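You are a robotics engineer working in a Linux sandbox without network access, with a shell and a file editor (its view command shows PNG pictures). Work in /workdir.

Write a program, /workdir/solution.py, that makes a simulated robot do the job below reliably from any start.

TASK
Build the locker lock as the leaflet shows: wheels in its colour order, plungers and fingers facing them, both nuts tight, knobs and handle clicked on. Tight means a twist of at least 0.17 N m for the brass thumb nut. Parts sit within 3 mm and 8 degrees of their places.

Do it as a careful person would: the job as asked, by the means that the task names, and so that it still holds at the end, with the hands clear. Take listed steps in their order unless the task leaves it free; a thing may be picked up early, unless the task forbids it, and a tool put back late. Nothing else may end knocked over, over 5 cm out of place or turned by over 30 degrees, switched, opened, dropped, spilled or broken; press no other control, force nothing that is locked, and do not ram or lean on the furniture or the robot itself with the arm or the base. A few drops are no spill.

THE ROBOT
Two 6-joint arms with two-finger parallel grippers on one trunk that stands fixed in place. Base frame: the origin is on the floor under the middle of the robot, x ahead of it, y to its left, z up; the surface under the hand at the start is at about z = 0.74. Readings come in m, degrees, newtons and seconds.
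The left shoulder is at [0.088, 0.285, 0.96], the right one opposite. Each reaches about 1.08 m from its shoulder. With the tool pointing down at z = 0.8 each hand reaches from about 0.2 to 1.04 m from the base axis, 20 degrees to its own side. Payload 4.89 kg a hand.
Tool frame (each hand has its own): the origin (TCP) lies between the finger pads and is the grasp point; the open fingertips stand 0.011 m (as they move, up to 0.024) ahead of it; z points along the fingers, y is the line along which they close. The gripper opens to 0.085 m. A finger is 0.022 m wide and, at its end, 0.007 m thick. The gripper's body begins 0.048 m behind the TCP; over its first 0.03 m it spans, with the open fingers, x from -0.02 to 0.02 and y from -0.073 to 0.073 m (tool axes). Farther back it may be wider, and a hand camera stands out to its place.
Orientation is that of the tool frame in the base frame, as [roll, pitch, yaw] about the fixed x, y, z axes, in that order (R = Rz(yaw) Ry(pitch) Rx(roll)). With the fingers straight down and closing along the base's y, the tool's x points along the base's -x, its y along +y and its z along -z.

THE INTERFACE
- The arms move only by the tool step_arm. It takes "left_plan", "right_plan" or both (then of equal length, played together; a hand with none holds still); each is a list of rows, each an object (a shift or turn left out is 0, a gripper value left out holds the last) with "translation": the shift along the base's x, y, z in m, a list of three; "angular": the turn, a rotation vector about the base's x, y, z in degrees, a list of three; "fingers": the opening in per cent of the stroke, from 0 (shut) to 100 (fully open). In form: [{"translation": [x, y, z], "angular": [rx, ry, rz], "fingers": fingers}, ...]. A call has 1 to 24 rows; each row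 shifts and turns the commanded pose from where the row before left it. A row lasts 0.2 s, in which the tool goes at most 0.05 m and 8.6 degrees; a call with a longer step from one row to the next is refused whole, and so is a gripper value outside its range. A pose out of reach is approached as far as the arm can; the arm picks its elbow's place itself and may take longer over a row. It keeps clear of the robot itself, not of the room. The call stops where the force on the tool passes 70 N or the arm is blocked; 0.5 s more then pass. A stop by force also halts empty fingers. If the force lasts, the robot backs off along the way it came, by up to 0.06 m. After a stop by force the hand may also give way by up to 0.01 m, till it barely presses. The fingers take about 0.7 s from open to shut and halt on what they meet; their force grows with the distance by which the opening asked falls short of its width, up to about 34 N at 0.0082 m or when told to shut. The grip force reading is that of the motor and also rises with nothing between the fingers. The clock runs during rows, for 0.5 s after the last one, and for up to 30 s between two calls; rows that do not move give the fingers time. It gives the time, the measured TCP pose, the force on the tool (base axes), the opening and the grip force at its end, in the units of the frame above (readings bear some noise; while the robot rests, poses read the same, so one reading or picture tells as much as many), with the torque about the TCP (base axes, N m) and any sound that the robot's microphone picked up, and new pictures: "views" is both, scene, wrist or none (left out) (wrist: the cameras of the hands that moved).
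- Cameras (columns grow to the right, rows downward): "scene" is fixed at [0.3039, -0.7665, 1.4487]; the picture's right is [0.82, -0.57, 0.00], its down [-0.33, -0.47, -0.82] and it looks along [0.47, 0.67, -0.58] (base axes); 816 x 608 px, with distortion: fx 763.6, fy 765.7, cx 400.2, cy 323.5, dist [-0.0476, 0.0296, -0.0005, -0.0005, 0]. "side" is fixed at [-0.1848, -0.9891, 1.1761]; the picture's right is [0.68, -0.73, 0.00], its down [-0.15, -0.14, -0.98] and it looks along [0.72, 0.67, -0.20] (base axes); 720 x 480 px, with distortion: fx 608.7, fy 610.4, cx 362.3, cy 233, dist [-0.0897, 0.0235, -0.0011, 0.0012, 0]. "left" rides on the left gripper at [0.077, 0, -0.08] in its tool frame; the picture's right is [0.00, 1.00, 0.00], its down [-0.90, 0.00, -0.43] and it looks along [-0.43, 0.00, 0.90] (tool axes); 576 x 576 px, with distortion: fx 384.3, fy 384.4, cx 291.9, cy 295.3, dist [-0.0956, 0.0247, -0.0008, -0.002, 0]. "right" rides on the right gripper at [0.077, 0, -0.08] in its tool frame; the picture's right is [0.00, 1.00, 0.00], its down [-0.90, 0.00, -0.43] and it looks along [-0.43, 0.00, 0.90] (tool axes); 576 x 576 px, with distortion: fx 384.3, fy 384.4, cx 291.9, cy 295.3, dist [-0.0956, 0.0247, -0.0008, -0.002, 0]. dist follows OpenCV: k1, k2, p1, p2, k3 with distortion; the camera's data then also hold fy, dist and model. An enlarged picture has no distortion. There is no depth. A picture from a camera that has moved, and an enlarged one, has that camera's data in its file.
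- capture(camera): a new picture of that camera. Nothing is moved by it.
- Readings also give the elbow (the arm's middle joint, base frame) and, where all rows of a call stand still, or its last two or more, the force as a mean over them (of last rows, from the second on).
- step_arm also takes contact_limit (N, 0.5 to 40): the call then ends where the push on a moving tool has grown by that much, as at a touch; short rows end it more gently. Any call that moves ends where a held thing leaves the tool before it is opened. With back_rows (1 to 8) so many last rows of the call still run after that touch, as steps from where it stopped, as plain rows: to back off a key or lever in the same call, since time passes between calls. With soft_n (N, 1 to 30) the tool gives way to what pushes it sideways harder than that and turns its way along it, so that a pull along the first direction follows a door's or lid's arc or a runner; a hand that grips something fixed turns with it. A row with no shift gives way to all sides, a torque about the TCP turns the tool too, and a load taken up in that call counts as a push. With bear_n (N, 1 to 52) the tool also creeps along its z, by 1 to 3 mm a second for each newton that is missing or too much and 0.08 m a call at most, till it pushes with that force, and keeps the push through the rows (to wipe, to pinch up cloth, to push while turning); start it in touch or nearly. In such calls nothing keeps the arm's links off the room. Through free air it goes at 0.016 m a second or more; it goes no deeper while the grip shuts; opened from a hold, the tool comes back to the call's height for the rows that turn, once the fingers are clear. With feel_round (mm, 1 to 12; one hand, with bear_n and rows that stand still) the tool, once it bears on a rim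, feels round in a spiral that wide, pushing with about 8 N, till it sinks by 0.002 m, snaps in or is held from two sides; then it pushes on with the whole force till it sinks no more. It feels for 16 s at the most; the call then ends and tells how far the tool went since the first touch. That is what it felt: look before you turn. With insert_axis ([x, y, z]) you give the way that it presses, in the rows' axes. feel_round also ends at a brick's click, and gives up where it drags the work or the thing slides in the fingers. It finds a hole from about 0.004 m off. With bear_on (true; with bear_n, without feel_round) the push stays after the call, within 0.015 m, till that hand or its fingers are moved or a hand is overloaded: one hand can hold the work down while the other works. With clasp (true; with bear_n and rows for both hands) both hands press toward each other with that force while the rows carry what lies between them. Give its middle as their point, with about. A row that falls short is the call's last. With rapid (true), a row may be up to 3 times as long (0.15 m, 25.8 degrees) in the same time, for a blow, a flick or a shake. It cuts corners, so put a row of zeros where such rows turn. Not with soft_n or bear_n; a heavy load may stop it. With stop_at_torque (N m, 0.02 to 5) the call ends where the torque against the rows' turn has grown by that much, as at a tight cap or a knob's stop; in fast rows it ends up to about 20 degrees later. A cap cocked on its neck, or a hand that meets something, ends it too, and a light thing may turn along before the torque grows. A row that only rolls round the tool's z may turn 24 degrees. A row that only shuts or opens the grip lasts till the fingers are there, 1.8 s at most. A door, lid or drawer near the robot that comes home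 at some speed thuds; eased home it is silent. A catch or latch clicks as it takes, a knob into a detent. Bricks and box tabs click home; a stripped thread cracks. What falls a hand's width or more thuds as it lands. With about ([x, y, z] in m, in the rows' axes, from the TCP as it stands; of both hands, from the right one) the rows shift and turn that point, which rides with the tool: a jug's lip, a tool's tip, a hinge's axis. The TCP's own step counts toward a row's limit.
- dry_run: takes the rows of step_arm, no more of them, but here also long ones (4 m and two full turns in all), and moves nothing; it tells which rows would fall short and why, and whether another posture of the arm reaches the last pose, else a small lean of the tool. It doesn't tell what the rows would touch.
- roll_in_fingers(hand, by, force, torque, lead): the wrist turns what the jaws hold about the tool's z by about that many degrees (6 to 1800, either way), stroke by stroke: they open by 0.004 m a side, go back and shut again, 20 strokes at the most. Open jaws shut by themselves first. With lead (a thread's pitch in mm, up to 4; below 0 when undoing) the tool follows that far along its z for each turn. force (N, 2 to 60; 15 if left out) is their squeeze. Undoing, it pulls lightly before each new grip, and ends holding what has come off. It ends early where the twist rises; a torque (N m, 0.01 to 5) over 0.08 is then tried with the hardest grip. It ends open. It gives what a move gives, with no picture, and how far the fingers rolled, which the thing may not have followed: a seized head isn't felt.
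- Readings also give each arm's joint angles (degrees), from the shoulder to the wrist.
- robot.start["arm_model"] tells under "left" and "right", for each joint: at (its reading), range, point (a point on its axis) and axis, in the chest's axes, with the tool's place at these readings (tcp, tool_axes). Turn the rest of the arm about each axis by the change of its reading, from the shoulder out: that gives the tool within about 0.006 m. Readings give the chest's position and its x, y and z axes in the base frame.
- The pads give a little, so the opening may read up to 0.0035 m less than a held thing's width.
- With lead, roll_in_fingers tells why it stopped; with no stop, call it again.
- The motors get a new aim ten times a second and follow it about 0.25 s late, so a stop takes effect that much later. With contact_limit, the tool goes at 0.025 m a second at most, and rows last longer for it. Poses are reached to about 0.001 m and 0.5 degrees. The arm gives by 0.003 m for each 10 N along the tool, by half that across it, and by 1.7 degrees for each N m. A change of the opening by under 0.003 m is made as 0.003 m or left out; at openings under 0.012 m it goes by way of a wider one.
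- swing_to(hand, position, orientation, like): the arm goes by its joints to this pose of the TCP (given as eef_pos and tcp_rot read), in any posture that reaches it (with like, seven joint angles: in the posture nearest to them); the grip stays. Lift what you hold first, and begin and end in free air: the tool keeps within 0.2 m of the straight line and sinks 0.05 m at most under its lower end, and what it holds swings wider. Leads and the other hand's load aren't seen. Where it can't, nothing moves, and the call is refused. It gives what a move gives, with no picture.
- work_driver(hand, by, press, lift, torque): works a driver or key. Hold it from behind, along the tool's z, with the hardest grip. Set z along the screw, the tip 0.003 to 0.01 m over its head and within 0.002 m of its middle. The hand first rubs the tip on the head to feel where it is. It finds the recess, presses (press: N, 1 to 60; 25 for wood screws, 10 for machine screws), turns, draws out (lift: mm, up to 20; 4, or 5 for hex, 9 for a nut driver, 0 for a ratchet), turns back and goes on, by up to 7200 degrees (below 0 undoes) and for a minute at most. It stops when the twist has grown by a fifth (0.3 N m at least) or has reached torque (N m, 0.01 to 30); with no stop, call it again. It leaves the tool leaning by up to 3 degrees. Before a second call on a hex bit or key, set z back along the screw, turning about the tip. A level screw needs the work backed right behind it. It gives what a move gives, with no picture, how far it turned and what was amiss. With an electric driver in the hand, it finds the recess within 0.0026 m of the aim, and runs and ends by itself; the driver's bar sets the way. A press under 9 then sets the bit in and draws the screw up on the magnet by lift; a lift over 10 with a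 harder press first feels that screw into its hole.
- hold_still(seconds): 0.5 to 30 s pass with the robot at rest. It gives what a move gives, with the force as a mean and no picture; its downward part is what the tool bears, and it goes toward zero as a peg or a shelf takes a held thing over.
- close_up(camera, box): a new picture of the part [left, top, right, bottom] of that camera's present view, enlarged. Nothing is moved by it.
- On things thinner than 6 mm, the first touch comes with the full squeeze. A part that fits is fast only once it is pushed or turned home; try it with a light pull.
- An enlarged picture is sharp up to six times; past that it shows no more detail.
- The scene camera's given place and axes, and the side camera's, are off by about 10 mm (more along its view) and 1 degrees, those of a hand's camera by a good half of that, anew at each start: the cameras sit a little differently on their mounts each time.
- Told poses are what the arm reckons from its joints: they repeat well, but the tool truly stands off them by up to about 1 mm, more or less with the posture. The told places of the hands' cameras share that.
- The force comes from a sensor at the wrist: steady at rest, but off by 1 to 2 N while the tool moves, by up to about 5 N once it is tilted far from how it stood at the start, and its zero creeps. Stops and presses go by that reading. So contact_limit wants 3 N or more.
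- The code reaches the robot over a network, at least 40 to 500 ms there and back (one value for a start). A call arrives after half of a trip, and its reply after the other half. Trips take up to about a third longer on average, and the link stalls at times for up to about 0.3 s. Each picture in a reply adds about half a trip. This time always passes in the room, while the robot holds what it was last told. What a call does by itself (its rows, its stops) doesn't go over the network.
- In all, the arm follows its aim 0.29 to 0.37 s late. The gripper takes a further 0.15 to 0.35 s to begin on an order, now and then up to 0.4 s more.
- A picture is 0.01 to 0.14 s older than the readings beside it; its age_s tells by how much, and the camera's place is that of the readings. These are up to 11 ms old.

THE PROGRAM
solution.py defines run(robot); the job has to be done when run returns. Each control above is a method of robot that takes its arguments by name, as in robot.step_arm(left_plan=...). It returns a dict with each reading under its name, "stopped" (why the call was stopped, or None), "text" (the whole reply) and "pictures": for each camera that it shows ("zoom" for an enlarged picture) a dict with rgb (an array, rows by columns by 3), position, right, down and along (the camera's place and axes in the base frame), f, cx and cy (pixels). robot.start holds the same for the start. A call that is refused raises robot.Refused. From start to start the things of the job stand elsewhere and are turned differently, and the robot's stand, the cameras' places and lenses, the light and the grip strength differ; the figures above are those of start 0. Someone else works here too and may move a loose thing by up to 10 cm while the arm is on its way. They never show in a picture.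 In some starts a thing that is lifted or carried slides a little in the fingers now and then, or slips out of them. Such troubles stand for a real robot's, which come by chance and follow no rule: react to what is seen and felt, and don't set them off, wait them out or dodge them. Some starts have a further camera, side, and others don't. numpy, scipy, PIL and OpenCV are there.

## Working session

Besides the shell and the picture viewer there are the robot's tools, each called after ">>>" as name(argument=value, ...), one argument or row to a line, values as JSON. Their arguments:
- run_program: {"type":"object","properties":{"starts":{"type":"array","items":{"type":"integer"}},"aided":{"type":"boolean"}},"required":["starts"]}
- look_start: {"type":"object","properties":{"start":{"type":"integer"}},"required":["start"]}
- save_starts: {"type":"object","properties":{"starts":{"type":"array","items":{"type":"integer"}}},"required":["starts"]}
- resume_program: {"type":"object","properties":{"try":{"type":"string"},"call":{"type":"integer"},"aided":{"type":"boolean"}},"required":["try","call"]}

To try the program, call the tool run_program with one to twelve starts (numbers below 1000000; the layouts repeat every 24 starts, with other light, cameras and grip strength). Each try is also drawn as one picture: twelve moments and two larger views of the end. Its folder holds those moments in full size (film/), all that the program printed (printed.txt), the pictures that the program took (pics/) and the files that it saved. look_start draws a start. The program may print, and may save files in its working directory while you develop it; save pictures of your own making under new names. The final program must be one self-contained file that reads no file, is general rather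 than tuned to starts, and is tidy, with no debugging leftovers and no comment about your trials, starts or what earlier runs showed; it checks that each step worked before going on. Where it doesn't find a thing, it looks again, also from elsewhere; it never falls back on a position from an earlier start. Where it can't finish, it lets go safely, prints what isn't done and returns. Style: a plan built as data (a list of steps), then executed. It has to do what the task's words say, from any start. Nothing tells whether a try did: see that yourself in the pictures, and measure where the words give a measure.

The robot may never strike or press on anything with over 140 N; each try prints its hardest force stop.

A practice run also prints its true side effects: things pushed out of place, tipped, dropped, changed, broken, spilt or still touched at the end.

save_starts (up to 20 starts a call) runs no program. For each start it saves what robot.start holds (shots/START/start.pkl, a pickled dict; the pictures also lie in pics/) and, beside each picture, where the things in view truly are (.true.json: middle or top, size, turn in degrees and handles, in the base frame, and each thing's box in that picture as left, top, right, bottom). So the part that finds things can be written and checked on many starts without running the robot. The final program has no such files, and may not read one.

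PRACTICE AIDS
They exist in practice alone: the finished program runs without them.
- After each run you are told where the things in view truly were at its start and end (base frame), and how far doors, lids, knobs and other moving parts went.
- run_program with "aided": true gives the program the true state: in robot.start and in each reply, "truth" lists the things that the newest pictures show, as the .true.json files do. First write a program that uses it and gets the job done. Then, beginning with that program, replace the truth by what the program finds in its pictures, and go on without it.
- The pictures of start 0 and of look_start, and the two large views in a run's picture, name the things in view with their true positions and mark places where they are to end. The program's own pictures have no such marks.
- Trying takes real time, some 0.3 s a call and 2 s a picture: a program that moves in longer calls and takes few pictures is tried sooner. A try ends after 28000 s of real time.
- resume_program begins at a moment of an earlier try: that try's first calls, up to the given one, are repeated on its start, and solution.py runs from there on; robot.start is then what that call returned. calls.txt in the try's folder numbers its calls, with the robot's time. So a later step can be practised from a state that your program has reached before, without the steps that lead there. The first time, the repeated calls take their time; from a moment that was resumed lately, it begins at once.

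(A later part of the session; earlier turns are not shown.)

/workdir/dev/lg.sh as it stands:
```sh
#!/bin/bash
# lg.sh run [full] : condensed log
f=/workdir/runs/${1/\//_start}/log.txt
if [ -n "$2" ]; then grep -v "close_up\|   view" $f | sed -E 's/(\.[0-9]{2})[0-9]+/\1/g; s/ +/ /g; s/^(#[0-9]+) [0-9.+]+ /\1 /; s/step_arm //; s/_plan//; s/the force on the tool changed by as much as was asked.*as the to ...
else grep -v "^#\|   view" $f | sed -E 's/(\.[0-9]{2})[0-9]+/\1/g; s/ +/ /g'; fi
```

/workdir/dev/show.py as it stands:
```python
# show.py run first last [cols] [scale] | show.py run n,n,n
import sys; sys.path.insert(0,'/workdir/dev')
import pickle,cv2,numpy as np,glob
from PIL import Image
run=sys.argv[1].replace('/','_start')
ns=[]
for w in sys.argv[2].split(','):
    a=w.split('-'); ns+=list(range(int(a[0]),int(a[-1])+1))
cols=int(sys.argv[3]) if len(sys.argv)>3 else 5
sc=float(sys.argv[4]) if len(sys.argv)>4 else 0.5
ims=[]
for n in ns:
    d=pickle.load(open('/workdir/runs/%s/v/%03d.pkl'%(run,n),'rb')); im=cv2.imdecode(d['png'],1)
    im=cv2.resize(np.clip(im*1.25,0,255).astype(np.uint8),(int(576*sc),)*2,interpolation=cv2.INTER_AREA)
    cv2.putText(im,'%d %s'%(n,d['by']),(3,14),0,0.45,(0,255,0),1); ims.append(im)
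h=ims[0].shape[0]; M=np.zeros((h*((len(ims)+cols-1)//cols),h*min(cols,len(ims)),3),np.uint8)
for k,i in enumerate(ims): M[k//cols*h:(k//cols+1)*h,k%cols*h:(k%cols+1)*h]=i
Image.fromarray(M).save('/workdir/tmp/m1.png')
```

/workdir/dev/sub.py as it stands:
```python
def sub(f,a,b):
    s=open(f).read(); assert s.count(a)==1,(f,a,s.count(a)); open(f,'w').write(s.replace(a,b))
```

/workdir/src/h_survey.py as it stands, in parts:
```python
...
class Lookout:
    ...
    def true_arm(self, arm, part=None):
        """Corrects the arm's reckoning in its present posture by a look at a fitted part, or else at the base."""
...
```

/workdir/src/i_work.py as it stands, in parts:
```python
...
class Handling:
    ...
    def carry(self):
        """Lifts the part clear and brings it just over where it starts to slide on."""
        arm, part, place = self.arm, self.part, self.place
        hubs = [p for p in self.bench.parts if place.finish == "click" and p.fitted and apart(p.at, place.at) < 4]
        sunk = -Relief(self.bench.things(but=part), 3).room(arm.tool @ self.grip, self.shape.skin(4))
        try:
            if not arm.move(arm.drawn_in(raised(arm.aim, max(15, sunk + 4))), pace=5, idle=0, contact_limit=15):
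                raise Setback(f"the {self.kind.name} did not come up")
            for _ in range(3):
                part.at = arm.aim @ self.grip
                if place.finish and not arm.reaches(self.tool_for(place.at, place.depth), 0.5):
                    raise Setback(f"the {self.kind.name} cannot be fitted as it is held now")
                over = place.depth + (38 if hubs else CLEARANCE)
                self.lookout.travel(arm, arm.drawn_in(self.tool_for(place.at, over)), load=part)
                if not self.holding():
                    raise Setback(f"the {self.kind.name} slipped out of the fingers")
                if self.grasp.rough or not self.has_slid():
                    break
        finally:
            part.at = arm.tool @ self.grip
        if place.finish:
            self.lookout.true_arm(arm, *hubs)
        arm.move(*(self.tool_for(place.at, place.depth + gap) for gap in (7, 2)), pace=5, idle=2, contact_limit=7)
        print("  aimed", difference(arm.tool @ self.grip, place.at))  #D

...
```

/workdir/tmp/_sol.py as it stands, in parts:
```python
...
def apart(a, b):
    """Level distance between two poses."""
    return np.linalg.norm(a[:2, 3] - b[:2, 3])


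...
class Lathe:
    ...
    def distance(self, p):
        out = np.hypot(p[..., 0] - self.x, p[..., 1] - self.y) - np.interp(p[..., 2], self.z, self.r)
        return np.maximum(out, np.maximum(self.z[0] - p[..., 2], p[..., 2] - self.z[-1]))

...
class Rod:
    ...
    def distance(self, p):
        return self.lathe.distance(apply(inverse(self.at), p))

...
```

>>> run_program(
  starts=[9,3,12,13],
  aided=true,
)

```text
start 9: the program crashed; ended at 1290 s after 527 calls; force stops 0; side effects: none; picture: runs/016_start9/film.png
truly, at the start (base frame, m): white collar middle [0.955, 0.427, 0.744], turned -77.0 degrees; red code wheel middle [0.915, 0.278, 0.755], turned -37.0 degrees; green click spring middle [1.001, 0.183, 0.749], turned -15.0 degrees; white collar middle [0.935, 0.494, 0.744], turned 113.0 degrees; yellow code wheel middle [0.653, 0.279, 0.755], turned 125.0 degrees; green click spring middle [0.731, 0.069, 0.749], turned 103.0 degrees; white collar middle [0.966, 0.119, 0.744], turned -77.0 degrees; blue code wheel middle [0.739, 0.236, 0.755], turned -138.0 degrees; green click spring middle [0.587, 0.195, 0.749], turned 21.0 degrees; brass fence bar middle [1.117, 0.313, 0.747], turned 176.0 degrees; steel latch cam middle [1.001, 0.061, 0.76], turned -109.0 degrees; orange spacer middle [0.699, -0.229, 0.75], turned 91.0 degrees; orange spacer middle [0.729, -0.451, 0.75], turned 75.0 degrees; teal lock cover middle [0.997, -0.169, 0.757], turned -84.0 degrees; black number knob middle [0.741, -0.058, 0.75], turned -62.0 degrees; black number knob middle [0.737, 0.141, 0.75], turned -139.0 degrees
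truly, at the end (base frame, m): white collar middle [0.851, 0.128, 0.766], turned -107.0 degrees; red code wheel middle [0.85, 0.128, 0.786], turned -90.0 degrees; green click spring middle [0.881, 0.004, 0.771], turned -90.0 degrees; white collar middle [0.85, 0.004, 0.766], turned -99.0 degrees; yellow code wheel middle [0.85, 0.066, 0.786], turned -90.0 degrees; green click spring middle [0.881, 0.128, 0.771], turned -90.0 degrees; white collar middle [0.85, 0.065, 0.766], turned 126.0 degrees; blue code wheel middle [0.85, 0.004, 0.786], turned -89.0 degrees; green click spring middle [0.881, 0.065, 0.771], turned -89.0 degrees; brass fence bar middle [0.82, 0.066, 0.769], turned -90.0 degrees; steel latch cam middle [0.875, -0.062, 0.782], turned -91.0 degrees; orange spacer middle [0.849, -0.118, 0.772], turned 126.0 degrees; orange spacer middle [0.85, 0.178, 0.772], turned -30.0 degrees; teal lock cover middle [0.85, 0.03, 0.785], turned -90.0 degrees; black number knob middle [0.741, -0.058, 0.75], turned -62.0 degrees; black number knob middle [0.85, 0.128, 0.801], turned -91.0 degrees
Traceback (most recent call last):
  File "solution.py", line 1947, in run
    def run(robot): _run(_Rec(robot))
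                    ~~~~^^^^^^^^^^^^^
  File "solution.py", line 1888, in run
    job.execute()
    ~~~~~~~~~~~^^
  File "solution.py", line 1845, in execute
    actions[type(step)](step)
    ~~~~~~~~~~~~~~~~~~~^^^^^^
  File "solution.py", line 1867, in fit
    Handling(self.lookout, move).run()
    ~~~~~~~~~~~~~~~~~~~~~~~~~~~~~~~~^^
  File "solution.py", line 1564, in run
    self.deliver()
    ~~~~~~~~~~~~^^
  File "solution.py", line 1611, in deliver
    self.carry()
    ~~~~~~~~~~^^
  File "solution.py", line 1669, in carry
    self.lookout.true_arm(arm, *hubs)
    ~~~~~~~~~~~~~~~~~~~~~^^^^^^^^^^^^
TypeError: Lookout.true_arm() takes from 2 to 3 positional arguments but 4 were given

start 3: the program crashed; ended at 1966 s after 642 calls; force stops 0; side effects: none; picture: runs/016_start3/film.png
truly, at the start (base frame, m): white collar middle [0.725, -0.04, 0.744], turned -174.0 degrees; red code wheel middle [0.982, 0.466, 0.755], turned 115.0 degrees; green click spring middle [0.711, 0.261, 0.749], turned -39.0 degrees; white collar middle [0.766, 0.406, 0.744], turned -178.0 degrees; yellow code wheel middle [0.892, 0.364, 0.755], turned 39.0 degrees; green click spring middle [0.983, 0.245, 0.749], turned -45.0 degrees; white collar middle [0.948, 0.565, 0.744], turned 125.0 degrees; blue code wheel middle [0.718, 0.138, 0.755], turned -108.0 degrees; green click spring middle [0.717, 0.405, 0.749], turned -122.0 degrees; brass fence bar middle [0.649, 0.579, 0.747], turned 5.0 degrees; steel latch cam middle [0.737, 0.04, 0.76], turned 6.0 degrees; orange spacer middle [0.661, -0.063, 0.75], turned -102.0 degrees; orange spacer middle [0.88, -0.104, 0.75], turned 7.0 degrees; teal lock cover middle [0.966, -0.096, 0.757], turned -96.0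 degrees; black number knob middle [0.626, 0.099, 0.75], turned 143.0 degrees; black number knob middle [0.95, 0.181, 0.75], turned 96.0 degrees
truly, at the end (base frame, m): white collar middle [0.85, 0.166, 0.766], turned -128.0 degrees; red code wheel middle [0.85, 0.228, 0.786], turned -92.0 degrees; green click spring middle [0.881, 0.228, 0.771], turned -90.0 degrees; white collar middle [0.85, 0.228, 0.766], turned 166.0 degrees; yellow code wheel middle [0.85, 0.166, 0.786], turned -91.0 degrees; green click spring middle [0.88, 0.104, 0.771], turned -90.0 degrees; blue code wheel middle [0.85, 0.104, 0.786], turned -89.0 degrees; green click spring middle [0.881, 0.166, 0.771], turned -90.0 degrees; brass fence bar middle [0.819, 0.166, 0.769], turned -90.0 degrees; steel latch cam middle [0.874, 0.038, 0.782], turned -90.0 degrees; orange spacer middle [0.85, 0.278, 0.772], turned -68.0 degrees; orange spacer middle [0.849, -0.018, 0.772], turned -17.0 degrees; teal lock cover middle [0.85, 0.131, 0.785], turned -90.0 degrees; black number knob middle [0.85, 0.228, 0.801], turned -93.0 degrees; black number knob middle [0.95, 0.181, 0.75], turned 96.0 degrees; black number knob middle [0.868, -0.356, 0.75], turned 127.0 degrees
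Traceback (most recent call last):
  File "solution.py", line 1947, in run
    def run(robot): _run(_Rec(robot))
                    ~~~~^^^^^^^^^^^^^
  File "solution.py", line 1888, in run
    job.execute()
    ~~~~~~~~~~~^^
  File "solution.py", line 1845, in execute
    actions[type(step)](step)
    ~~~~~~~~~~~~~~~~~~~^^^^^^
  File "solution.py", line 1867, in fit
    Handling(self.lookout, move).run()
    ~~~~~~~~~~~~~~~~~~~~~~~~~~~~~~~~^^
  File "solution.py", line 1564, in run
    self.deliver()
    ~~~~~~~~~~~~^^
  File "solution.py", line 1611, in deliver
    self.carry()
    ~~~~~~~~~~^^
  File "solution.py", line 1669, in carry
    self.lookout.true_arm(arm, *hubs)
    ~~~~~~~~~~~~~~~~~~~~~^^^^^^^^^^^^
TypeError: Lookout.true_arm() takes from 2 to 3 positional arguments but 4 were given

start 12: the program crashed; ended at 1193 s after 473 calls; force stops 0; side effects: none; picture: runs/016_start12/film.png
truly, at the start (base frame, m): white collar middle [0.701, 0.033, 0.744], turned 120.0 degrees; red code wheel middle [0.746, 0.346, 0.755], turned 39.0 degrees; green click spring middle [0.984, 0.397, 0.749], turned 115.0 degrees; white collar middle [0.954, 0.196, 0.744], turned -25.0 degrees; yellow code wheel middle [0.682, 0.246, 0.755], turned -52.0 degrees; green click spring middle [0.674, 0.389, 0.749], turned -19.0 degrees; white collar middle [1.041, 0.259, 0.744], turned 130.0 degrees; blue code wheel middle [0.654, 0.445, 0.755], turned 129.0 degrees; green click spring middle [0.779, 0.449, 0.749], turned 130.0 degrees; brass fence bar middle [0.883, 0.379, 0.747], turned -105.0 degrees; steel latch cam middle [0.646, 0.124, 0.76], turned 95.0 degrees; orange spacer middle [0.667, 0.077, 0.75], turned 144.0 degrees; orange spacer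 middle [0.721, -0.27, 0.75], turned -17.0 degrees; teal lock cover middle [0.988, -0.055, 0.757], turned -88.0 degrees; black number knob middle [0.659, -0.314, 0.75], turned 93.0 degrees; black number knob middle [0.741, -0.092, 0.75], turned 37.0 degrees
truly, at the end (base frame, m): white collar middle [0.85, 0.178, 0.766], turned 120.0 degrees; red code wheel middle [0.85, 0.177, 0.786], turned -90.0 degrees; green click spring middle [0.881, 0.054, 0.771], turned -90.0 degrees; white collar middle [0.85, 0.116, 0.766], turned -161.0 degrees; yellow code wheel middle [0.85, 0.116, 0.786], turned -90.0 degrees; green click spring middle [0.881, 0.178, 0.771], turned -90.0 degrees; white collar middle [0.85, 0.054, 0.766], turned -140.0 degrees; blue code wheel middle [0.85, 0.054, 0.786], turned -90.0 degrees; green click spring middle [0.881, 0.115, 0.771], turned -90.0 degrees; brass fence bar middle [0.82, 0.116, 0.769], turned -90.0 degrees; steel latch cam middle [0.875, -0.012, 0.782], turned -90.0 degrees; orange spacer middle [0.85, 0.228, 0.772], turned 158.0 degrees; orange spacer middle [0.85, -0.069, 0.772], turned -7.0 degrees; teal lock cover middle [0.85, 0.08, 0.785], turned -90.0 degrees; black number knob middle [0.659, -0.314, 0.75], turned 93.0 degrees; black number knob middle [0.85, 0.177, 0.801], turned -90.0 degrees
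Traceback (most recent call last):
  File "solution.py", line 1947, in run
    def run(robot): _run(_Rec(robot))
                    ~~~~^^^^^^^^^^^^^
  File "solution.py", line 1888, in run
    job.execute()
    ~~~~~~~~~~~^^
  File "solution.py", line 1845, in execute
    actions[type(step)](step)
    ~~~~~~~~~~~~~~~~~~~^^^^^^
  File "solution.py", line 1867, in fit
    Handling(self.lookout, move).run()
    ~~~~~~~~~~~~~~~~~~~~~~~~~~~~~~~~^^
  File "solution.py", line 1564, in run
    self.deliver()
    ~~~~~~~~~~~~^^
  File "solution.py", line 1611, in deliver
    self.carry()
    ~~~~~~~~~~^^
  File "solution.py", line 1669, in carry
    self.lookout.true_arm(arm, *hubs)
    ~~~~~~~~~~~~~~~~~~~~~^^^^^^^^^^^^
TypeError: Lookout.true_arm() takes from 2 to 3 positional arguments but 4 were given

start 13: the program crashed; ended at 1186 s after 494 calls; force stops 0; side effects: none; picture: runs/016_start13/film.png
truly, at the start (base frame, m): white collar middle [0.874, 0.221, 0.744], turned 167.0 degrees; red code wheel middle [0.94, 0.218, 0.755], turned 101.0 degrees; green click spring middle [0.974, 0.159, 0.749], turned -143.0 degrees; white collar middle [0.703, 0.098, 0.744], turned -178.0 degrees; yellow code wheel middle [0.735, 0.424, 0.755], turned 131.0 degrees; green click spring middle [0.926, 0.446, 0.749], turned -97.0 degrees; white collar middle [0.935, 0.353, 0.744], turned 17.0 degrees; blue code wheel middle [0.709, 0.155, 0.755], turned 58.0 degrees; green click spring middle [0.968, 0.46, 0.749], turned 101.0 degrees; brass fence bar middle [1.021, 0.37, 0.747], turned -99.0 degrees; steel latch cam middle [0.633, -0.02, 0.76], turned -95.0 degrees; orange spacer middle [0.742, -0.116, 0.75], turned 24.0 degrees; orange spacer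 middle [0.765, -0.281, 0.75], turned 118.0 degrees; teal lock cover middle [0.976, -0.197, 0.757], turned -89.0 degrees; black number knob middle [1.094, -0.273, 0.75], turned 81.0 degrees; black number knob middle [0.562, -0.219, 0.75], turned -22.0 degrees
truly, at the end (base frame, m): white collar middle [0.85, 0.077, 0.766], turned 151.0 degrees; red code wheel middle [0.85, 0.077, 0.786], turned -90.0 degrees; green click spring middle [0.881, 0.078, 0.771], turned -89.0 degrees; white collar middle [0.85, 0.016, 0.766], turned -172.0 degrees; yellow code wheel middle [0.85, 0.016, 0.786], turned -90.0 degrees; green click spring middle [0.881, -0.047, 0.771], turned -90.0 degrees; white collar middle [0.85, -0.046, 0.766], turned 13.0 degrees; blue code wheel middle [0.85, -0.046, 0.786], turned -89.0 degrees; green click spring middle [0.881, 0.016, 0.771], turned -90.0 degrees; brass fence bar middle [0.819, 0.015, 0.769], turned -90.0 degrees; steel latch cam middle [0.875, -0.113, 0.782], turned -90.0 degrees; orange spacer middle [0.85, 0.128, 0.772], turned 39.0 degrees; orange spacer middle [0.85, -0.169, 0.772], turned 129.0 degrees; teal lock cover middle [0.85, -0.021, 0.785], turned -90.0 degrees; black number knob middle [1.094, -0.273, 0.75], turned 81.0 degrees; black number knob middle [0.562, -0.219, 0.75], turned -22.0 degrees
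Traceback (most recent call last):
  File "solution.py", line 1947, in run
    def run(robot): _run(_Rec(robot))
                    ~~~~^^^^^^^^^^^^^
  File "solution.py", line 1888, in run
    job.execute()
    ~~~~~~~~~~~^^
  File "solution.py", line 1845, in execute
    actions[type(step)](step)
    ~~~~~~~~~~~~~~~~~~~^^^^^^
  File "solution.py", line 1867, in fit
    Handling(self.lookout, move).run()
    ~~~~~~~~~~~~~~~~~~~~~~~~~~~~~~~~^^
  File "solution.py", line 1564, in run
    self.deliver()
    ~~~~~~~~~~~~^^
  File "solution.py", line 1611, in deliver
    self.carry()
    ~~~~~~~~~~^^
  File "solution.py", line 1669, in carry
    self.lookout.true_arm(arm, *hubs)
    ~~~~~~~~~~~~~~~~~~~~~^^^^^^^^^^^^
TypeError: Lookout.true_arm() takes from 2 to 3 positional arguments but 4 were given
```

```bash
cd /workdir && python3 - <<'E'
import sys,re; sys.path.insert(0,'dev')
from sub import sub
sub('src/i_work.py','''hubs = [p for p in self.bench.parts if place.finish == "click" and p.fitted and apart(p.at, place.at) < 4]''','''hub = next((p for p in self.bench.parts if place.finish == "click" and p.fitted and p.distance(place.at[:3, 3]) < -3), None)''')
sub('src/i_work.py',"(38 if hubs else","(38 if hub else")
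sub('src/i_work.py',"true_arm(arm, *hubs)","true_arm(arm, hub)")
E
for s in 9 3 12 13; do echo "== $s"; dev/lg.sh 016/$s | awk '/^MOVE/{m=$0} /leaflet|^\[/{print} /SETB|slid|examine|review|hub|pressed/ || (/lowered/ && $NF>0){if(m)print m; m=""; print}' | cut -c1-150; done
```

```text
== 9
leaflet [1086.64 25.72 744.5 ] 0.88
[ 1.01 0.02 0.26 0.98 -0.4 -0.4 ]
MOVE spacer left 0.57 seat 0.0 28.0 
SETBACK the left arm was stopped on its way: stopped in row 16 (left hand): the held thing left the tool; the commanded pose is now the measured one
 examine spacer [588.3 87.42 750. ] 26 0.86 [588.6 87.43 748.33] 88.34 20.85
MOVE spacer right 2.73 seat 24.0 28.0 
 lowered [-0.45 -0.23 35. -0.1 0.02 -0.04] [-0.2 0.4 -0.2] 1
 lowered [-1.11 -0.8 0.7 -0.06 0.09 0. ] [-5.9 -2.8 2.8] 1
MOVE spacer left 6.30 None 70.34 26 rough
 examine spacer [603.99 67.86 750. ] 26 0.97 [603.2 67.82 750.15] 0.0 -179.83
MOVE spacer right 1.95e-07 seat 0.0 28.0 
 lowered [-0.75 0.4 -0.04 0.06 -0.03 0.03] [-0.8 0.1 1.8] 1
MOVE collar left 2.01 seat 11.99 28.0 
SETBACK the left arm was stopped on its way: stopped in row 5 (left hand): the held thing left the tool; the commanded pose is now the measured one
 examine collar [965.91 119.08 750. ] 23 0.94 [966.74 119.19 744.65] 0.0 -179.91
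MOVE red wheel left 1.50 seat 0.0 23.0 
SETBACK the fingers shut to 0 mm on the red wheel
 examine red wheel [972.01 212.23 750. ] 41 0.91 [973.27 210.9 755. ] 8.53e-07 -41.02
MOVE fence left 15.00 None 41.99 34.60 
 slid 0.91 [ 0.4 -0.51 -2.18 -2.64 0. -0.3 ]
MOVE fence right 2.04 seat 0.0 26.0 
 review fence [ 0.84 0.32 -0.66 0. 0. 0.06] [] [0.91, 0.96]
 review cam [ 1. 0.01 -0.75 -0. -0. 0.29] [] [0.91, 0.78]
 review click spring [ 0.73 0.26 -1.09 -0. 0. -0.33] [] [0.96, 0.95]
 review yellow wheel [ 0.6 0.68 -0.68 0. 0. 0. ] [0. 1.] [0.93, 0.89]
 review blue wheel [ 0.93 0.47 -0.78 0. 0. 1. ] [ 1. -2.] [0.87, 0.86]
 review click spring [ 0.65 0.23 -0.89 0. 0. 0.57] [] [0.95, 0.96]
 review click spring [ 0.58 0.65 -0.73 0. 0. -0.61] [] [0.86, 0.93]
 review red wheel [ 0.68 0.78 -0.57 -0. -0. 1. ] [1. 1.] [0.9, 0.79]
MOVE cover right 7.30 seat 14.96 69.46 
 lowered [ 0.42 -0.61 16.89 -0.23 -0.08 -0.05] [-2. -2.4 -1.1] 1
 lowered [-0.22 -0.17 18.11 -0.03 -0.18 -0.37] [-0.9 -1.5 -2.6] 2
 lowered [-0.06 -0.1 17.1 0.06 0.31 0.08] [-2.5 -3. -1.5] 3
 lowered [-0.11 0.23 17.94 0.26 0.02 0.42] [-1.4 -2. -2.3] 4
 lowered [ 0.39 0.18 17.31 0.06 0.02 -0.03] [-0.6 -0.9 -3.6] 5
 lowered [-0.51 0. 16.13 0.16 0.02 -0.03] [-0.9 -1.2 -3.3] 6
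 lowered [ 0.44 -1.87 15.21 -0.03 -0.08 -0.25] [-1. -3. -3.5] 7
 lowered [-0.42 -0.8 14.63 -0.64 0.19 -0.53] [-1.2 -0.6 -3. ] 8
 lowered [-0.56 -0.94 6.42 0.06 -0.08 0.79] [-2.7 -3.9 -1.2] 9
MOVE nut right 1.94e-07 screw 0.0 33.8 
 lowered [-0.53 0.78 5.9 -0. 0.34 -0.11] [-2.8 1.1 0.5] 1
MOVE handle right 8.52e-05 click 0.0 22.0 
 hub [-1.34 0.9 ] 0.90
 pressed snap -0.21 [-2.2 0.3 1.8]
== 3
leaflet [1090.55 243.38 744.5 ] 0.88
[ 1.12 0.03 0.33 1.01 -0.41 -0.41]
MOVE spacer right 2.43e-07 seat 0.0 28.0 
SETBACK the right arm was stopped on its way: stopped in row 7 (right hand): the held thing left the tool; the commanded pose is now the measured one
 examine spacer [874.01 -84.93 750. ] 26 0.98 [872.89 -85.25 750.15] 8.53e-07 -179.92
MOVE red wheel left 2.47 seat 6.0 23.0 
SETBACK the left arm was stopped on its way: stopped in row 4 (left hand): the held thing left the tool; the commanded pose is now the measured one
 examine red wheel [982.03 463.88 750. ] 41 0.88 [984.47 464.57 755. ] 8.53e-07 116.86
MOVE cam left 1.72 seat 0.0 23.0 
SETBACK the cam is not as it was last seen
 examine cam [666.23 94.53 750. ] 54 0.84 [665.54 95.41 759.5 ] 0.0 20.72
MOVE fence left 2.24 seat 0.0 26.0 
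 review yellow wheel [ 0.73 0.88 -0.5 0. 0. -1. ] [-1. -2.] [0.87, 0.91]
 review click spring [ 0.02 0.33 -0.43 0. 0. 0.23] [] [0.91, 0.92]
 review blue wheel [ 0.18 -0.11 -0.31 0. 0. 1. ] [1.] [0.97, 0.89]
 review click spring [ 0.56 0.13 -0.81 0. 0. 0.19] [] [0.96, 0.92]
 review click spring [ 0.75 0.44 -0.46 0. 0. -0.24] [] [0.9, 0.88]
 review fence [ 0.89 -0.05 -0.41 0. 0. -0.04] [] [0.94, 0.9]
 review red wheel [ 0.18 0.52 -0.29 0. -0. -1. ] [-2. -1.] [0.84, 0.93]
 review cam [-0.27 0.48 -0.2 0. 0. -0.12] [] [0.9, 0.92]
MOVE cover right 3.45 seat 36.0 66.0 
SETBACK the right arm was stopped on its way: stopped in row 24 (right hand): the held thing left the tool; the commanded pose is now the measured one
 examine cover [849.89 104.05 776. ] 58 0.38 [797.81 128.87 754.51] 172.49 -61.33
 examine cover [849.76 194.05 776. ] 58 0.47 [790.86 130.4 743.07] 175.87 98.71
 examine cover [790.86 130.4 743.07] 18 0.49 [788.06 116.83 749.57] 167.20 -88.79
 examine cover [850.02 14.05 776. ] 58 0.40 [788.9 71.43 744.48] 2.34 88.51
 examine cover [849.62 284.05 776. ] 58 0.34 [797.08 245.02 779.74] 159.34 102.21
 examine cover [729.42 94.35 750. ] 175 0.98 [731.73 89.02 743. ] 0.0 -90.62
MOVE handle right 1.36 None 41.99 56 rough
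SETBACK the fingers shut to 22 mm on the handle
 examine handle [1032.42 -331.96 750. ] 40 0.72 [1024.75 -332.42 754. ] 0.0 -24.53
MOVE handle right 7.43 None 30.0 22.0 
SETBACK the right arm was stopped on its way: stopped in row 21 (right hand): the held thing left the tool; the commanded pose is now the measured one
 examine handle [764.47 -93.24 750. ] 40 0.72 [755.98 -93.09 754. ] 8.53e-07 -119.49
MOVE handle left 0.88 click 0.0 22.0 
SETBACK the left arm was stopped on its way: stopped in row 7 (left hand): the held thing left the tool; the commanded pose is now the measured one
 examine handle [742.93 -39.13 750. ] 40 0.73 [737.14 -36.75 754. ] 0.0 -111.71
MOVE handle left 1.46 click 6.0 22.0 
SETBACK the left arm was stopped on its way: stopped in row 5 (left hand): the held thing left the tool; the commanded pose is now the measured one
 examine handle [717.18 -23.35 750. ] 40 0.76 [719.93 -24.53 758.4 ] 42.10 61.16
MOVE handle right 1.99 click 6.0 22.0 
 slid 0.84 [-0.31 0.6 -1.36 -0.13 2.07 1.18]
 hub [-0.38 0.39] 0.97
 pressed snap -0.61 [-1.1 -0.5 2.4]
== 12
leaflet [1078.44 12.4 744.5 ] 0.96
[ 0.98 0.05 0.31 0.91 -0.29 -0.33]
MOVE yellow wheel left 1.50 seat 0.0 23.0 
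 slid 0.83 [ 0.47 -0.18 4.16 -0.73 -1.74 -0. ]
MOVE click spring left 5.53 None 6.0 26.0 
SETBACK the left arm was stopped on its way: stopped in row 1 (left hand): the held thing left the tool; the commanded pose is now the measured one
 examine click spring [989.69 398.85 750. ] 26 0.89 [993.93 400.48 749.75] 1.20e-06 112.09
MOVE fence left 2.16 seat 0.0 26.0 
 review blue wheel [ 0.72 0.41 -0.01 0. 0. -1. ] [-1.] [0.95, 0.92]
 review cam [ 0.57 0.32 -0.25 0. 0. -0.13] [] [0.89, 0.95]
 review yellow wheel [-0.11 0.36 0.38 0. 0. 0. ] [ 0. -1.] [0.9, 0.9]
 review red wheel [ 0.08 -0.07 0.9 0. 0. 1. ] [1. 2.] [0.85, 0.9]
 review click spring [-0.17 0.24 0.79 0. 0. -0.26] [] [0.92, 0.86]
 review click spring [ 0.07 -0.03 0.07 0. 0. 0.3 ] [] [0.94, 0.95]
 review fence [ 0.64 0.44 -0.19 0. 0. 0.1 ] [] [0.97, 0.91]
 review click spring [0.32 0.28 0.04 0. 0. 0.78] [] [0.96, 0.95]
MOVE cover right 7.22 seat 41.99 74.39 
 slid 0.28 [2.99 1.02 0. 0. 0. 0.12]
SETBACK the cover is not seen in the fingers
 examine cover [950.65 -22.24 750. ] 175 0.83 [963.54 -63.91 758.78] 1.20e-06 -80.71
 examine cover [963.54 -63.91 758.78] 18 0.84 [963.38 -64.04 758.84] 1.86 -80.71
MOVE cover right 7.39 seat 41.99 74.39 
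 slid 0.51 [ 0.62 -3.52 6.69 13.09 -2.96 1.7 ]
 slid 0.99 [-1.82 -1.5 -6.6 -1.26 5.01 1.82]
MOVE handle right 0.05 click 0.0 22.0 
 hub [-0.5 0.35] 0.96
 pressed snap -1.34 [-1.8 0. 3.4]
== 13
leaflet [1062. 25.42 744.5 ] 0.94
[ 1.06 -0.03 0.27 0.95 -0.46 -0.47]
MOVE click spring left 3.10 seat 18.0 26.0 
 lowered [ 0.97 0.54 6.29 -0.17 -0.49 -0.02] [ 0.2 0.1 -0.8] 1
 lowered [-0.03 -0.47 6.27 -0.18 0.01 -0.02] [ 0.6 0.7 -0.9] 2
 lowered [-0.81 0.59 4.96 0.19 0.12 -0.07] [ 0.3 0.8 -0.7] 3
 lowered [-0.81 0.49 4.96 0.19 0.12 -0.07] [ 0.3 0.9 -0.9] 1
 lowered [ 0.39 -0.21 6.16 0.19 0.12 -0.07] [ 0.3 0.6 -1. ] 2
 lowered [ 0.66 -0.49 6.49 0.17 -0.37 -0.08] [ 0.2 1.2 -0.9] 3
 lowered [-0.41 0.76 0.25 0.01 0.31 0.14] [ 0.6 0.9 -0.6] 4
MOVE click spring left 12.74 None 18.0 30.0 
SETBACK the click spring is not as it was last seen
MOVE cam right 1.50 seat 8.53e-07 23.0 
 lowered [-0.44 0.31 3.67 -0.08 -0.28 -0.2 ] [ 0.9 0.4 -0.2] 1
 lowered [-1.09 0.48 0.28 0.16 0.69 0. ] [-5.2 0.2 1.5] 2
MOVE fence left 12.02 None 10.00 26.0 
 slid 0.88 [-0.1 -0.7 -2.67 -0.34 -0. -0.02]
MOVE fence right 2.03 seat 0.0 26.0 
SETBACK the fingers met something on their way to the fence
 examine fence [680.83 57.26 750. ] 103 0.89 [684.62 58.22 755.77] 5.83 -90.68
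MOVE fence left 2.05 seat 0.0 26.0 
 slid 0.94 [ 0.1 0.76 -0.53 -0.32 0. -0.13]
 review red wheel [0.46 1.1 0.07 0. 0. 1. ] [1. 1.] [0.82, 0.85]
 review click spring [ 0.51 0.56 0.01 -0. -0. -0.06] [] [0.94, 0.86]
 review cam [ 0.52 0.2 0.34 0. 0. -0.48] [] [0.87, 0.93]
 review blue wheel [0.73 0.09 0. 0. 0. 0. ] [0. 1.] [0.88, 0.83]
 review click spring [ 0.34 -0.1 0.04 0. 0. 0.48] [] [0.96, 0.97]
 review click spring [ 0.49 0.71 -0.3 0. 0. 0.46] [] [0.96, 0.93]
 review yellow wheel [ 0.09 0.83 -0.1 0. 0. 0. ] [1. 0.] [0.88, 0.86]
 review fence [ 0.3 -0.03 -0.22 0. 0. 0.24] [] [0.96, 0.91]
MOVE nut left 1.11e-06 screw 0.0 33.8 
SETBACK the nut is not as it was last seen
 examine nut [672.83 102.88 750. ] 28 0.97 [672.91 104.42 745.8 ] 1.90e-06 -179.51
MOVE handle right 0.03 click 0.0 22.0 
 hub [-0.38 0.1 ] 0.94
 pressed snap -0.27 [ 0.9 -0.1 3.2]
```

```bash
cd /workdir && for s in 9 3 12 13; do tail -3 runs/016_start$s/log.txt | grep "^#" | tail -1 | cut -c1-40; done; grep -n "MOVE cover" -A22 runs/016_start12/log.txt | grep -v close_up | sed -E 's/(\.[0-9]{2})[0-9]+/\1/g; s/ +/ /g' | cut -c1-220 | head -24; grep -n "has_slid" runs/016_start12/log.txt | tail -8
```

```text
#527 1823+1.3 step_arm {'right_plan': 6}
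#642 2656+2.4 step_arm {'right_plan': 6}
#473 1705+1.9 step_arm {'right_plan': 6}
#494 1670+1.5 step_arm {'right_plan': 6}
652:MOVE cover right 7.22 seat 41.99 74.39 
653-#343 877+9.6 step_arm {'right_plan': 19} t=620.1 [979.3, -110.0, 821.4] [-179.9, -42.0, 78.7] F[-0.1, -1.2, 1.1] M[0.08, 0.01, -0.03] w75.2/0.0 
655- view 142 by confirm
656- confirm cover 0.99 [-0.95 0.55 0. 0. 0. -0.18] False
657-#345 889+3.3 step_arm {'right_plan': 17, 'contact_limit': 6} t=624.8 [986.1, -66.8, 772.7] [-179.9, -41.9, 78.8] F[0.0, -1.7, 1.0] M[0.13, 0.02, 0.0] w75.2/0.1 
658-#346 892+1.9 step_arm {'right_plan': 1} t=626.9 [986.1, -66.8, 773.7] [179.8, -42.0, 78.7] F[0.3, -2.4, 3.8] M[0.21, 0.0, 0.24] w58.8/23.3 
660- view 143 by take
661- taken 58.8 0.17 [-0.29 -0.46 0. -0. -0. 0.04] False
662-#348 896+1.9 step_arm {'right_plan': 3, 'contact_limit': 15} t=628.5 [986.2, -66.1, 787.3] [180.0, -41.9, 78.4] F[0.1, -1.9, -2.3] M[0.19, 0.02, -0.02] w58.4/22.0 
663-#349 898+4.5 step_arm {'right_plan': 13} t=632.6 [850.4, 68.8, 831.5] [179.7, -42.0, 89.9] F[-0.1, -2.7, -1.4] M[0.18, 0.0, -0.06] w58.4/21.7 
665- view 144 by has_slid
666- held 58.4 0.7 0.14
667- slid 0.28 [2.99 1.02 0. 0. 0. 0.12]
668-#351 905+2.2 step_arm {'right_plan': 3, 'contact_limit': 15} t=634.7 [850.5, 68.9, 846.4] [179.7, -42.0, 89.9] F[-0.5, -1.8, -1.8] M[0.13, -0.03, -0.1] w58.4/22.2 
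669-#352 908+4.7 step_arm {'right_plan': 12} t=638.6 [962.9, -75.3, 804.4] [179.7, -41.8, 91.5] F[-0.7, -2.3, -1.6] M[0.15, -0.05, -0.1] w58.0/22.3 
671- view 145 by has_slid
672- held 58.0 0.28 0.22
673-#354 914+2.7 step_arm {'right_plan': 8, 'contact_limit': 7} t=640.7 [965.6, -73.3, 801.2] [179.7, -42.1, 91.4] F[-0.8, -2.1, -1.4] M[0.11, -0.07, -0.12] w58.0/21.2 right hand out of reach, approached as far as the ar
674- aimed [-19.41 -5.97 28. 0.01 0.04 -0.17]
--
727:MOVE cover right 7.39 seat 41.99 74.39 
728-#379 993+5.4 step_arm {'right_plan': 11} t=707.7 [964.1, -129.8, 822.5] [-177.4, -41.9, 84.7] F[-0.6, -1.6, 0.8] M[0.13, -0.04, -0.1] w74.3/0.1 
730- view 155 by confirm
731- confirm cover 0.99 [-0.7 1.02 0. 0. 0. 0. ] False
671:   view 145 by has_slid
737:   view 156 by has_slid
742:   view 157 by has_slid
747:   view 158 by has_slid
777:   view 163 by has_slid
818:   view 171 by has_slid
858:   view 179 by has_slid
890:   view 184 by has_slid
```

```bash
cd /workdir && python3 dev/show.py 016/12 142-145,156-158 4 0.6; sed -n '727,760p' runs/016_start12/log.txt | grep -v close_up | sed -E 's/(\.[0-9]{2})[0-9]+/\1/g; s/ +/ /g' | cut -c1-200
```

```text
MOVE cover right 7.39 seat 41.99 74.39 
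#379 993+5.4 step_arm {'right_plan': 11} t=707.7 [964.1, -129.8, 822.5] [-177.4, -41.9, 84.7] F[-0.6, -1.6, 0.8] M[0.13, -0.04, -0.1] w74.3/0.1 
 view 155 by confirm
 confirm cover 0.99 [-0.7 1.02 0. 0. 0. 0. ] False
#381 1000+3.0 step_arm {'right_plan': 17, 'contact_limit': 6} t=712.1 [965.0, -84.5, 774.2] [-177.4, -41.9, 84.7] F[-0.7, -2.1, 0.9] M[0.18, -0.07, -0.1] w74.3/0.1 
#382 1003+2.1 step_arm {'right_plan': 1} t=714.3 [964.5, -84.3, 775.0] [-177.7, -42.0, 84.7] F[0.3, -1.7, 3.6] M[0.15, -0.07, 0.05] w59.2/23.4 
#383 1005+2.1 step_arm {'right_plan': 3, 'contact_limit': 15} t=716.2 [965.4, -84.4, 788.8] [-177.5, -41.8, 84.4] F[-0.7, -1.6, -1.6] M[0.07, -0.05, -0.13] w56.7/23.7 
#384 1008+4.2 step_arm {'right_plan': 13} t=720.2 [850.4, 57.5, 830.6] [-179.7, -42.0, 89.7] F[-0.4, -1.6, -1.3] M[0.03, -0.02, -0.08] w56.7/24.1 
 view 156 by has_slid
 held 56.7 inf 0.11
 slid 0.51 [ 0.62 -3.52 6.69 13.09 -2.96 1.7 ]
#386 1015+3.6 step_arm {'right_plan': 9} t=724.0 [850.0, 64.4, 827.3] [-176.9, -28.7, 86.2] F[-0.5, -1.2, -1.4] M[0.15, -0.06, -0.06] w56.7/23.0 
 view 157 by has_slid
 held 56.7 0.51 0.37
 slid 0.99 [-1.82 -1.5 -6.6 -1.26 5.01 1.82]
#388 1021+4.2 step_arm {'right_plan': 6} t=727.1 [849.5, 65.6, 834.0] [177.3, -30.4, 87.5] F[-0.3, -1.3, -1.4] M[0.06, -0.01, -0.03] w56.7/23.4 
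 view 158 by has_slid
 held 56.7 0.99 0.99
 view 159 by true_arm
 base [-0.22 0.35] 0.87
#391 1028+2.1 step_arm {'right_plan': 4, 'contact_limit': 7} t=729.3 [849.2, 65.7, 824.9] [177.3, -30.4, 87.5] F[-0.6, -1.4, -1.9] M[0.11, -0.05, -0.05] w56.7/22.8 
 aimed [-0.17 0.33 21.21 0.03 -0.11 0.05]
#392 1030+3.4 step_arm {'right_plan': 10, 'contact_limit': 7} t=732.0 [849.4, 65.4, 804.2] [177.3, -30.5, 87.5] F[-0.5, -0.8, 1.7] M[0.08, 0.04, 0.0] w56.7/22.9 
 lowered [ 0.03 0.07 0.53 0.13 -0.11 0.05] [-0.5 -0.8 1.7] 0
#393 1033+2.1 step_arm {'right_plan': 1} t=733.0 [849.3, 65.4, 804.2] [177.3, -30.5, 87.5] F[0.1, -1.2, -0.8] M[0.11, 0.03, -0.01] w56.7/23.0 
#394 1035+1.7 step_arm {'right_plan': 1} t=734.7 [849.4, 65.6, 804.6] [177.3, -30.5, 87.5] F[0.0, -0.9, 1.1] M[0.07, 0.02, -0.01] w61.9/0.0 
#395 1037+1.6 step_arm {'right_plan': 6} t=736.6 [844.7, 32.4, 860.5] [177.3, -30.5, 87.5] F[-0.3, -0.9, 0.9] M[0.09, -0.03, -0.06] w61.9/0.0 
 view 160 by inspect
```

View /workdir/tmp/m1.png

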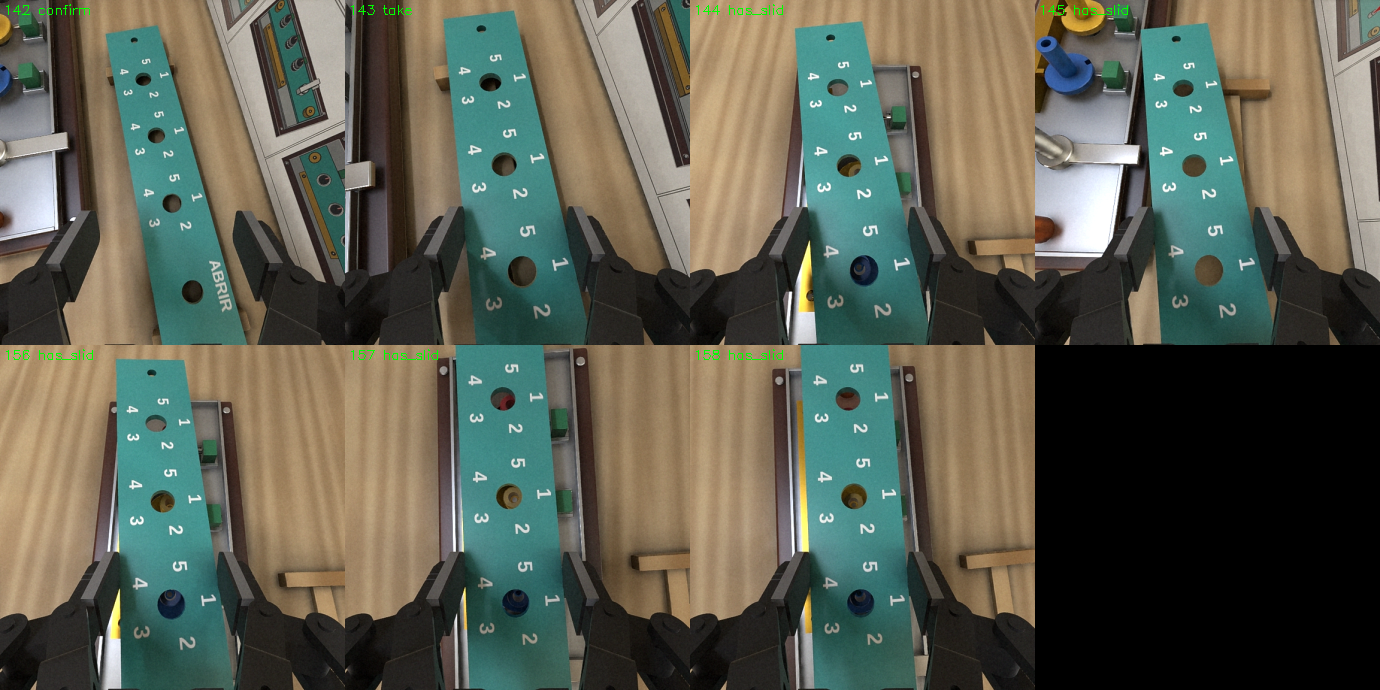

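```bash
cd /workdir && awk '/^MOVE handle/{p=1} /^MOVE knob/{p=0} p' runs/016_start3/log.txt | grep -v "close_up\|  try" | sed -E 's/(\.[0-9]{2})[0-9]+/\1/g; s/ +/ /g; s/step_arm //; s/_plan//; s/^(#[0-9]+) [0-9.+]+ /\1 /' | grep -v "w85\|w84" | cut -c1-190 | head -90
```

```text
MOVE handle right 1.36 None 41.99 56 rough
#530 {'right': 24} t=1607.8 [998.2, -372.8, 812.2] [-179.8, -41.8, 54.6] F[1.1, -0.1, 0.1] M[0.01, 0.14, 0.12] w56.0/0.1 
 view 222 by confirm
 confirm handle 0.71 [-1.08 -0.58 0. 0. 0. -1.72] False
#532 {'right': 16, 'contact_limit': 6} t=1612.8 [1022.1, -338.1, 763.3] [-179.8, -41.8, 52.8] F[0.4, 0.3, 0.6] M[-0.07, 0.09, 0.05] w56.0/0.0 
#533 {'right': 1} t=1615.3 [1021.9, -338.3, 765.3] [179.9, -41.9, 53.0] F[0.8, -0.4, 3.5] M[-0.01, 0.12, 0.11] w22.4/36.0 
#534 {'right': 5, 'contact_limit': 6} t=1616.8 [1021.9, -338.4, 765.3] [179.9, -41.9, 53.0] F[1.4, -0.1, 1.8] M[0.02, 0.14, 0.15] w22.4/35.7 stopped in row 3 (right hand): the force on the t
#535 {'right': 1} t=1618.0 [1021.9, -338.4, 765.3] [-180.0, -41.8, 53.0] F[1.6, -0.1, 0.5] M[0.04, 0.14, 0.15] w22.4/36.2 
#536 {'right': 1} t=1619.6 [1021.9, -338.3, 765.3] [-180.0, -41.8, 53.0] F[1.3, -0.2, 0.2] M[0.02, 0.17, 0.13] w32.4/0.1 
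#537 {'right': 5} t=1621.7 [1005.7, -359.6, 795.0] [179.9, -41.8, 53.0] F[0.4, 0.6, 0.5] M[-0.09, 0.1, 0.02] w32.4/0.1 
SETBACK the fingers shut to 22 mm on the handle
 view 223 by seek
 view 224 by seek
 view 225 by examine
 view 226 by examine
 view 227 by examine
 examine handle [1032.42 -331.96 750. ] 40 0.72 [1024.75 -332.42 754. ] 0.0 -24.53
MOVE handle right 7.43 None 30.0 22.0 
#549 {'right': 11} t=1674.5 [1008.6, -369.2, 839.7] [-180.0, -30.2, 65.4] F[-0.4, -0.2, 1.0] M[-0.05, -0.02, 0.0] w21.6/0.1 
 view 228 by confirm
 confirm handle 0.80 [ 0.4 -0.52 0. 0. 0. -2.18] False
#551 {'right': 16, 'contact_limit': 6} t=1679.6 [1022.3, -340.1, 784.1] [-179.9, -30.1, 63.5] F[-0.3, -0.7, 0.5] M[0.07, -0.02, 0.03] w21.6/0.1 
#552 {'right': 1} t=1681.4 [1022.3, -340.1, 784.3] [-179.9, -30.1, 63.1] F[0.2, -1.1, 0.5] M[0.1, -0.03, 0.04] w12.0/35.8 
 view 229 by take
 taken 12.0 0.77 [-0.29 0.08 0. -0. 0. -0.02] False
#554 {'right': 3, 'contact_limit': 15} t=1683.6 [1022.3, -339.9, 798.9] [-179.9, -30.1, 63.1] F[0.2, -0.2, -0.2] M[0.0, 0.03, 0.03] w12.0/35.5 
#555 {'right': 24} t=1689.5 [731.9, -34.8, 816.7] [179.8, -30.3, 168.1] F[-0.8, -1.6, -0.4] M[0.18, -0.1, -0.1] w0.0/29.5 stopped in row 21 (right hand): the held thing left the tool; the co
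#556 {'right': 5} t=1691.5 [751.3, -39.8, 850.7] [179.8, -30.3, 168.0] F[-0.9, -2.2, -0.1] M[0.23, -0.14, -0.16] w0.0/28.6 
SETBACK the right arm was stopped on its way: stopped in row 21 (right hand): the held thing left the tool; the commanded pose is now the measured one
 view 230 by seek
 view 231 by seek
 view 232 by examine
 view 233 by examine
 view 234 by examine
 examine handle [764.47 -93.24 750. ] 40 0.72 [755.98 -93.09 754. ] 8.53e-07 -119.49
MOVE handle left 0.88 click 0.0 22.0 
#569 {'left': 18} t=1747.7 [756.6, -94.1, 847.1] [179.7, 0.1, 150.5] F[-0.2, 0.4, -1.4] M[-0.05, -0.04, 0.02] w22.0/0.2 
 view 235 by confirm
 confirm handle 0.80 [-1.27 -0.17 0. 0. 0. 0.47] False
#571 {'left': 17, 'contact_limit': 6} t=1752.9 [755.7, -93.8, 781.6] [179.7, 0.1, 151.0] F[-0.5, 0.4, -0.6] M[-0.04, -0.1, 0.02] w22.0/0.0 
#572 {'left': 1} t=1754.7 [755.7, -93.8, 781.6] [179.7, 0.1, 151.0] F[-0.6, 0.5, -0.7] M[-0.02, -0.13, 0.02] w12.0/35.5 
 view 236 by take
 taken 12.0 0.73 [ 0.17 -0.23 0. 0. 0. 0.19] False
#574 {'left': 3, 'contact_limit': 15} t=1757.0 [755.6, -94.0, 796.2] [179.7, 0.1, 151.0] F[-0.5, 0.0, -2.1] M[0.03, -0.07, 0.0] w12.0/35.3 
#575 {'left': 17} t=1760.0 [720.2, 9.2, 814.2] [179.9, 0.1, 164.4] F[-0.4, 0.1, -1.6] M[0.01, -0.08, 0.01] w0.0/28.5 stopped in row 7 (left hand): the held thing left the tool; the commanded
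#576 {'left': 5} t=1762.0 [720.0, 9.2, 854.5] [179.9, 0.0, 164.4] F[-0.6, 0.2, -1.8] M[-0.01, -0.09, 0.0] w0.0/28.1 
SETBACK the left arm was stopped on its way: stopped in row 7 (left hand): the held thing left the tool; the commanded pose is now the measured one
 view 237 by seek
 view 238 by seek
 view 239 by examine
 view 240 by examine
 view 241 by examine
 examine handle [742.93 -39.13 750. ] 40 0.73 [737.14 -36.75 754. ] 0.0 -111.71
MOVE handle left 1.46 click 6.0 22.0 
#589 {'left': 17} t=1817.4 [744.5, -39.9, 846.5] [-179.9, -6.1, 158.3] F[-0.8, 0.3, -1.2] M[-0.04, -0.11, 0.02] w22.0/0.1 
 view 242 by confirm
 confirm handle 0.80 [-0.69 -0.34 0. 0. 0. -0.4 ] False
#591 {'left': 16, 'contact_limit': 6} t=1822.4 [737.6, -37.7, 782.9] [-179.9, -6.1, 157.8] F[-0.5, 0.0, -0.6] M[0.04, -0.09, 0.03] w22.0/0.0 
#592 {'left': 1} t=1824.5 [737.6, -37.7, 783.0] [180.0, -6.1, 157.8] F[-0.4, 0.0, -0.6] M[0.07, -0.1, 0.03] w12.0/35.5 
 view 243 by take
 taken 12.0 0.73 [-0.15 -0. 0. 0. 0. -0.17] False
#594 {'left': 3, 'contact_limit': 15} t=1826.8 [737.5, -37.5, 798.2] [-179.9, -6.1, 157.8] F[-0.3, -0.7, -2.6] M[0.12, -0.03, -0.01] w12.0/35.9 
#595 {'left': 16} t=1829.4 [736.0, 19.7, 815.6] [-179.9, -5.9, 174.9] F[-0.5, -0.5, -1.8] M[0.09, -0.06, 0.0] w0.0/28.5 stopped in row 5 (left hand): the held thing left the tool; the comman
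#596 {'left': 6} t=1831.6 [739.8, 19.0, 855.6] [-179.9, -5.9, 174.9] F[-0.5, 0.2, -1.9] M[-0.02, -0.05, 0.01] w0.0/28.8 
SETBACK the left arm was stopped on its way: stopped in row 5 (left hand): the held thing left the tool; the commanded pose is now the measured one
 view 244 by seek
 view 245 by seek
 view 246 by examine
 view 247 by examine
 view 248 by examine
 examine handle [717.18 -23.35 750. ] 40 0.76 [719.93 -24.53 758.4 ] 42.10 61.16
MOVE handle right 1.99 click 6.0 22.0 
#608 {'right': 24} t=1885.3 [680.6, -0.9, 840.8] [179.0, -29.6, -67.4] F[0.2, 0.3, 2.0] M[0.15, 0.13, -0.04] w21.6/0.0 
#609 {'right': 8} t=1888.0 [670.5, 1.8, 831.5] [-178.8, -36.1, -29.4] F[0.6, 0.7, 2.5] M[0.09, 0.33, -0.09] w21.6/0.1 
 view 249 by confirm
 confirm handle 0.74 [-0.36 0.23 0. 0. 0. 0. ] False
#611 {'right': 16, 'contact_limit': 6} t=1892.9 [704.2, -15.5, 779.8] [-178.7, -36.1, -29.4] F[0.3, -0.1, 2.2] M[0.14, 0.28, -0.03] w21.6/0.0 
#612 {'right': 1} t=1894.7 [704.2, -15.5, 779.9] [-178.7, -36.1, -29.4] F[0.7, 0.5, 2.2] M[0.11, 0.29, -0.06] w12.0/35.9 
#613 {'right': 3, 'contact_limit': 15} t=1896.4 [704.2, -15.5, 794.4] [-178.7, -36.1, -29.4] F[1.3, 1.3, 1.1] M[-0.02, 0.37, -0.17] w12.0/36.3 
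#614 {'right': 24} t=1902.9 [734.3, 38.5, 825.8] [-179.8, 6.1, -179.8] F[-0.5, 0.2, 0.8] M[-0.01, -0.05, -0.01] w12.0/35.6 
#615 {'right': 9} t=1905.8 [849.9, 38.6, 881.0] [-179.8, 6.1, -179.8] F[0.0, 0.2, 0.0] M[-0.04, 0.01, -0.01] w12.0/35.7 
 view 250 by has_slid
 held 12.0 inf 0.66
 slid 0.84 [-0.31 0.6 -1.36 -0.13 2.07 1.18]
#617 {'right': 6} t=1909.7 [848.1, 37.7, 883.0] [179.8, 7.9, 179.1] F[-1.0, 0.2, 0.4] M[-0.02, -0.12, 0.0] w12.0/35.7 
 view 251 by has_slid
 held 12.0 0.84 0.81
 view 252 by true_arm
 hub [-0.38 0.39] 0.97
#620 {'right': 10, 'contact_limit': 7} t=1913.9 [847.3, 37.7, 847.3] [179.8, 8.0, 178.5] F[-0.7, 0.2, 0.8] M[-0.04, -0.08, 0.01] w12.0/36.0 
```

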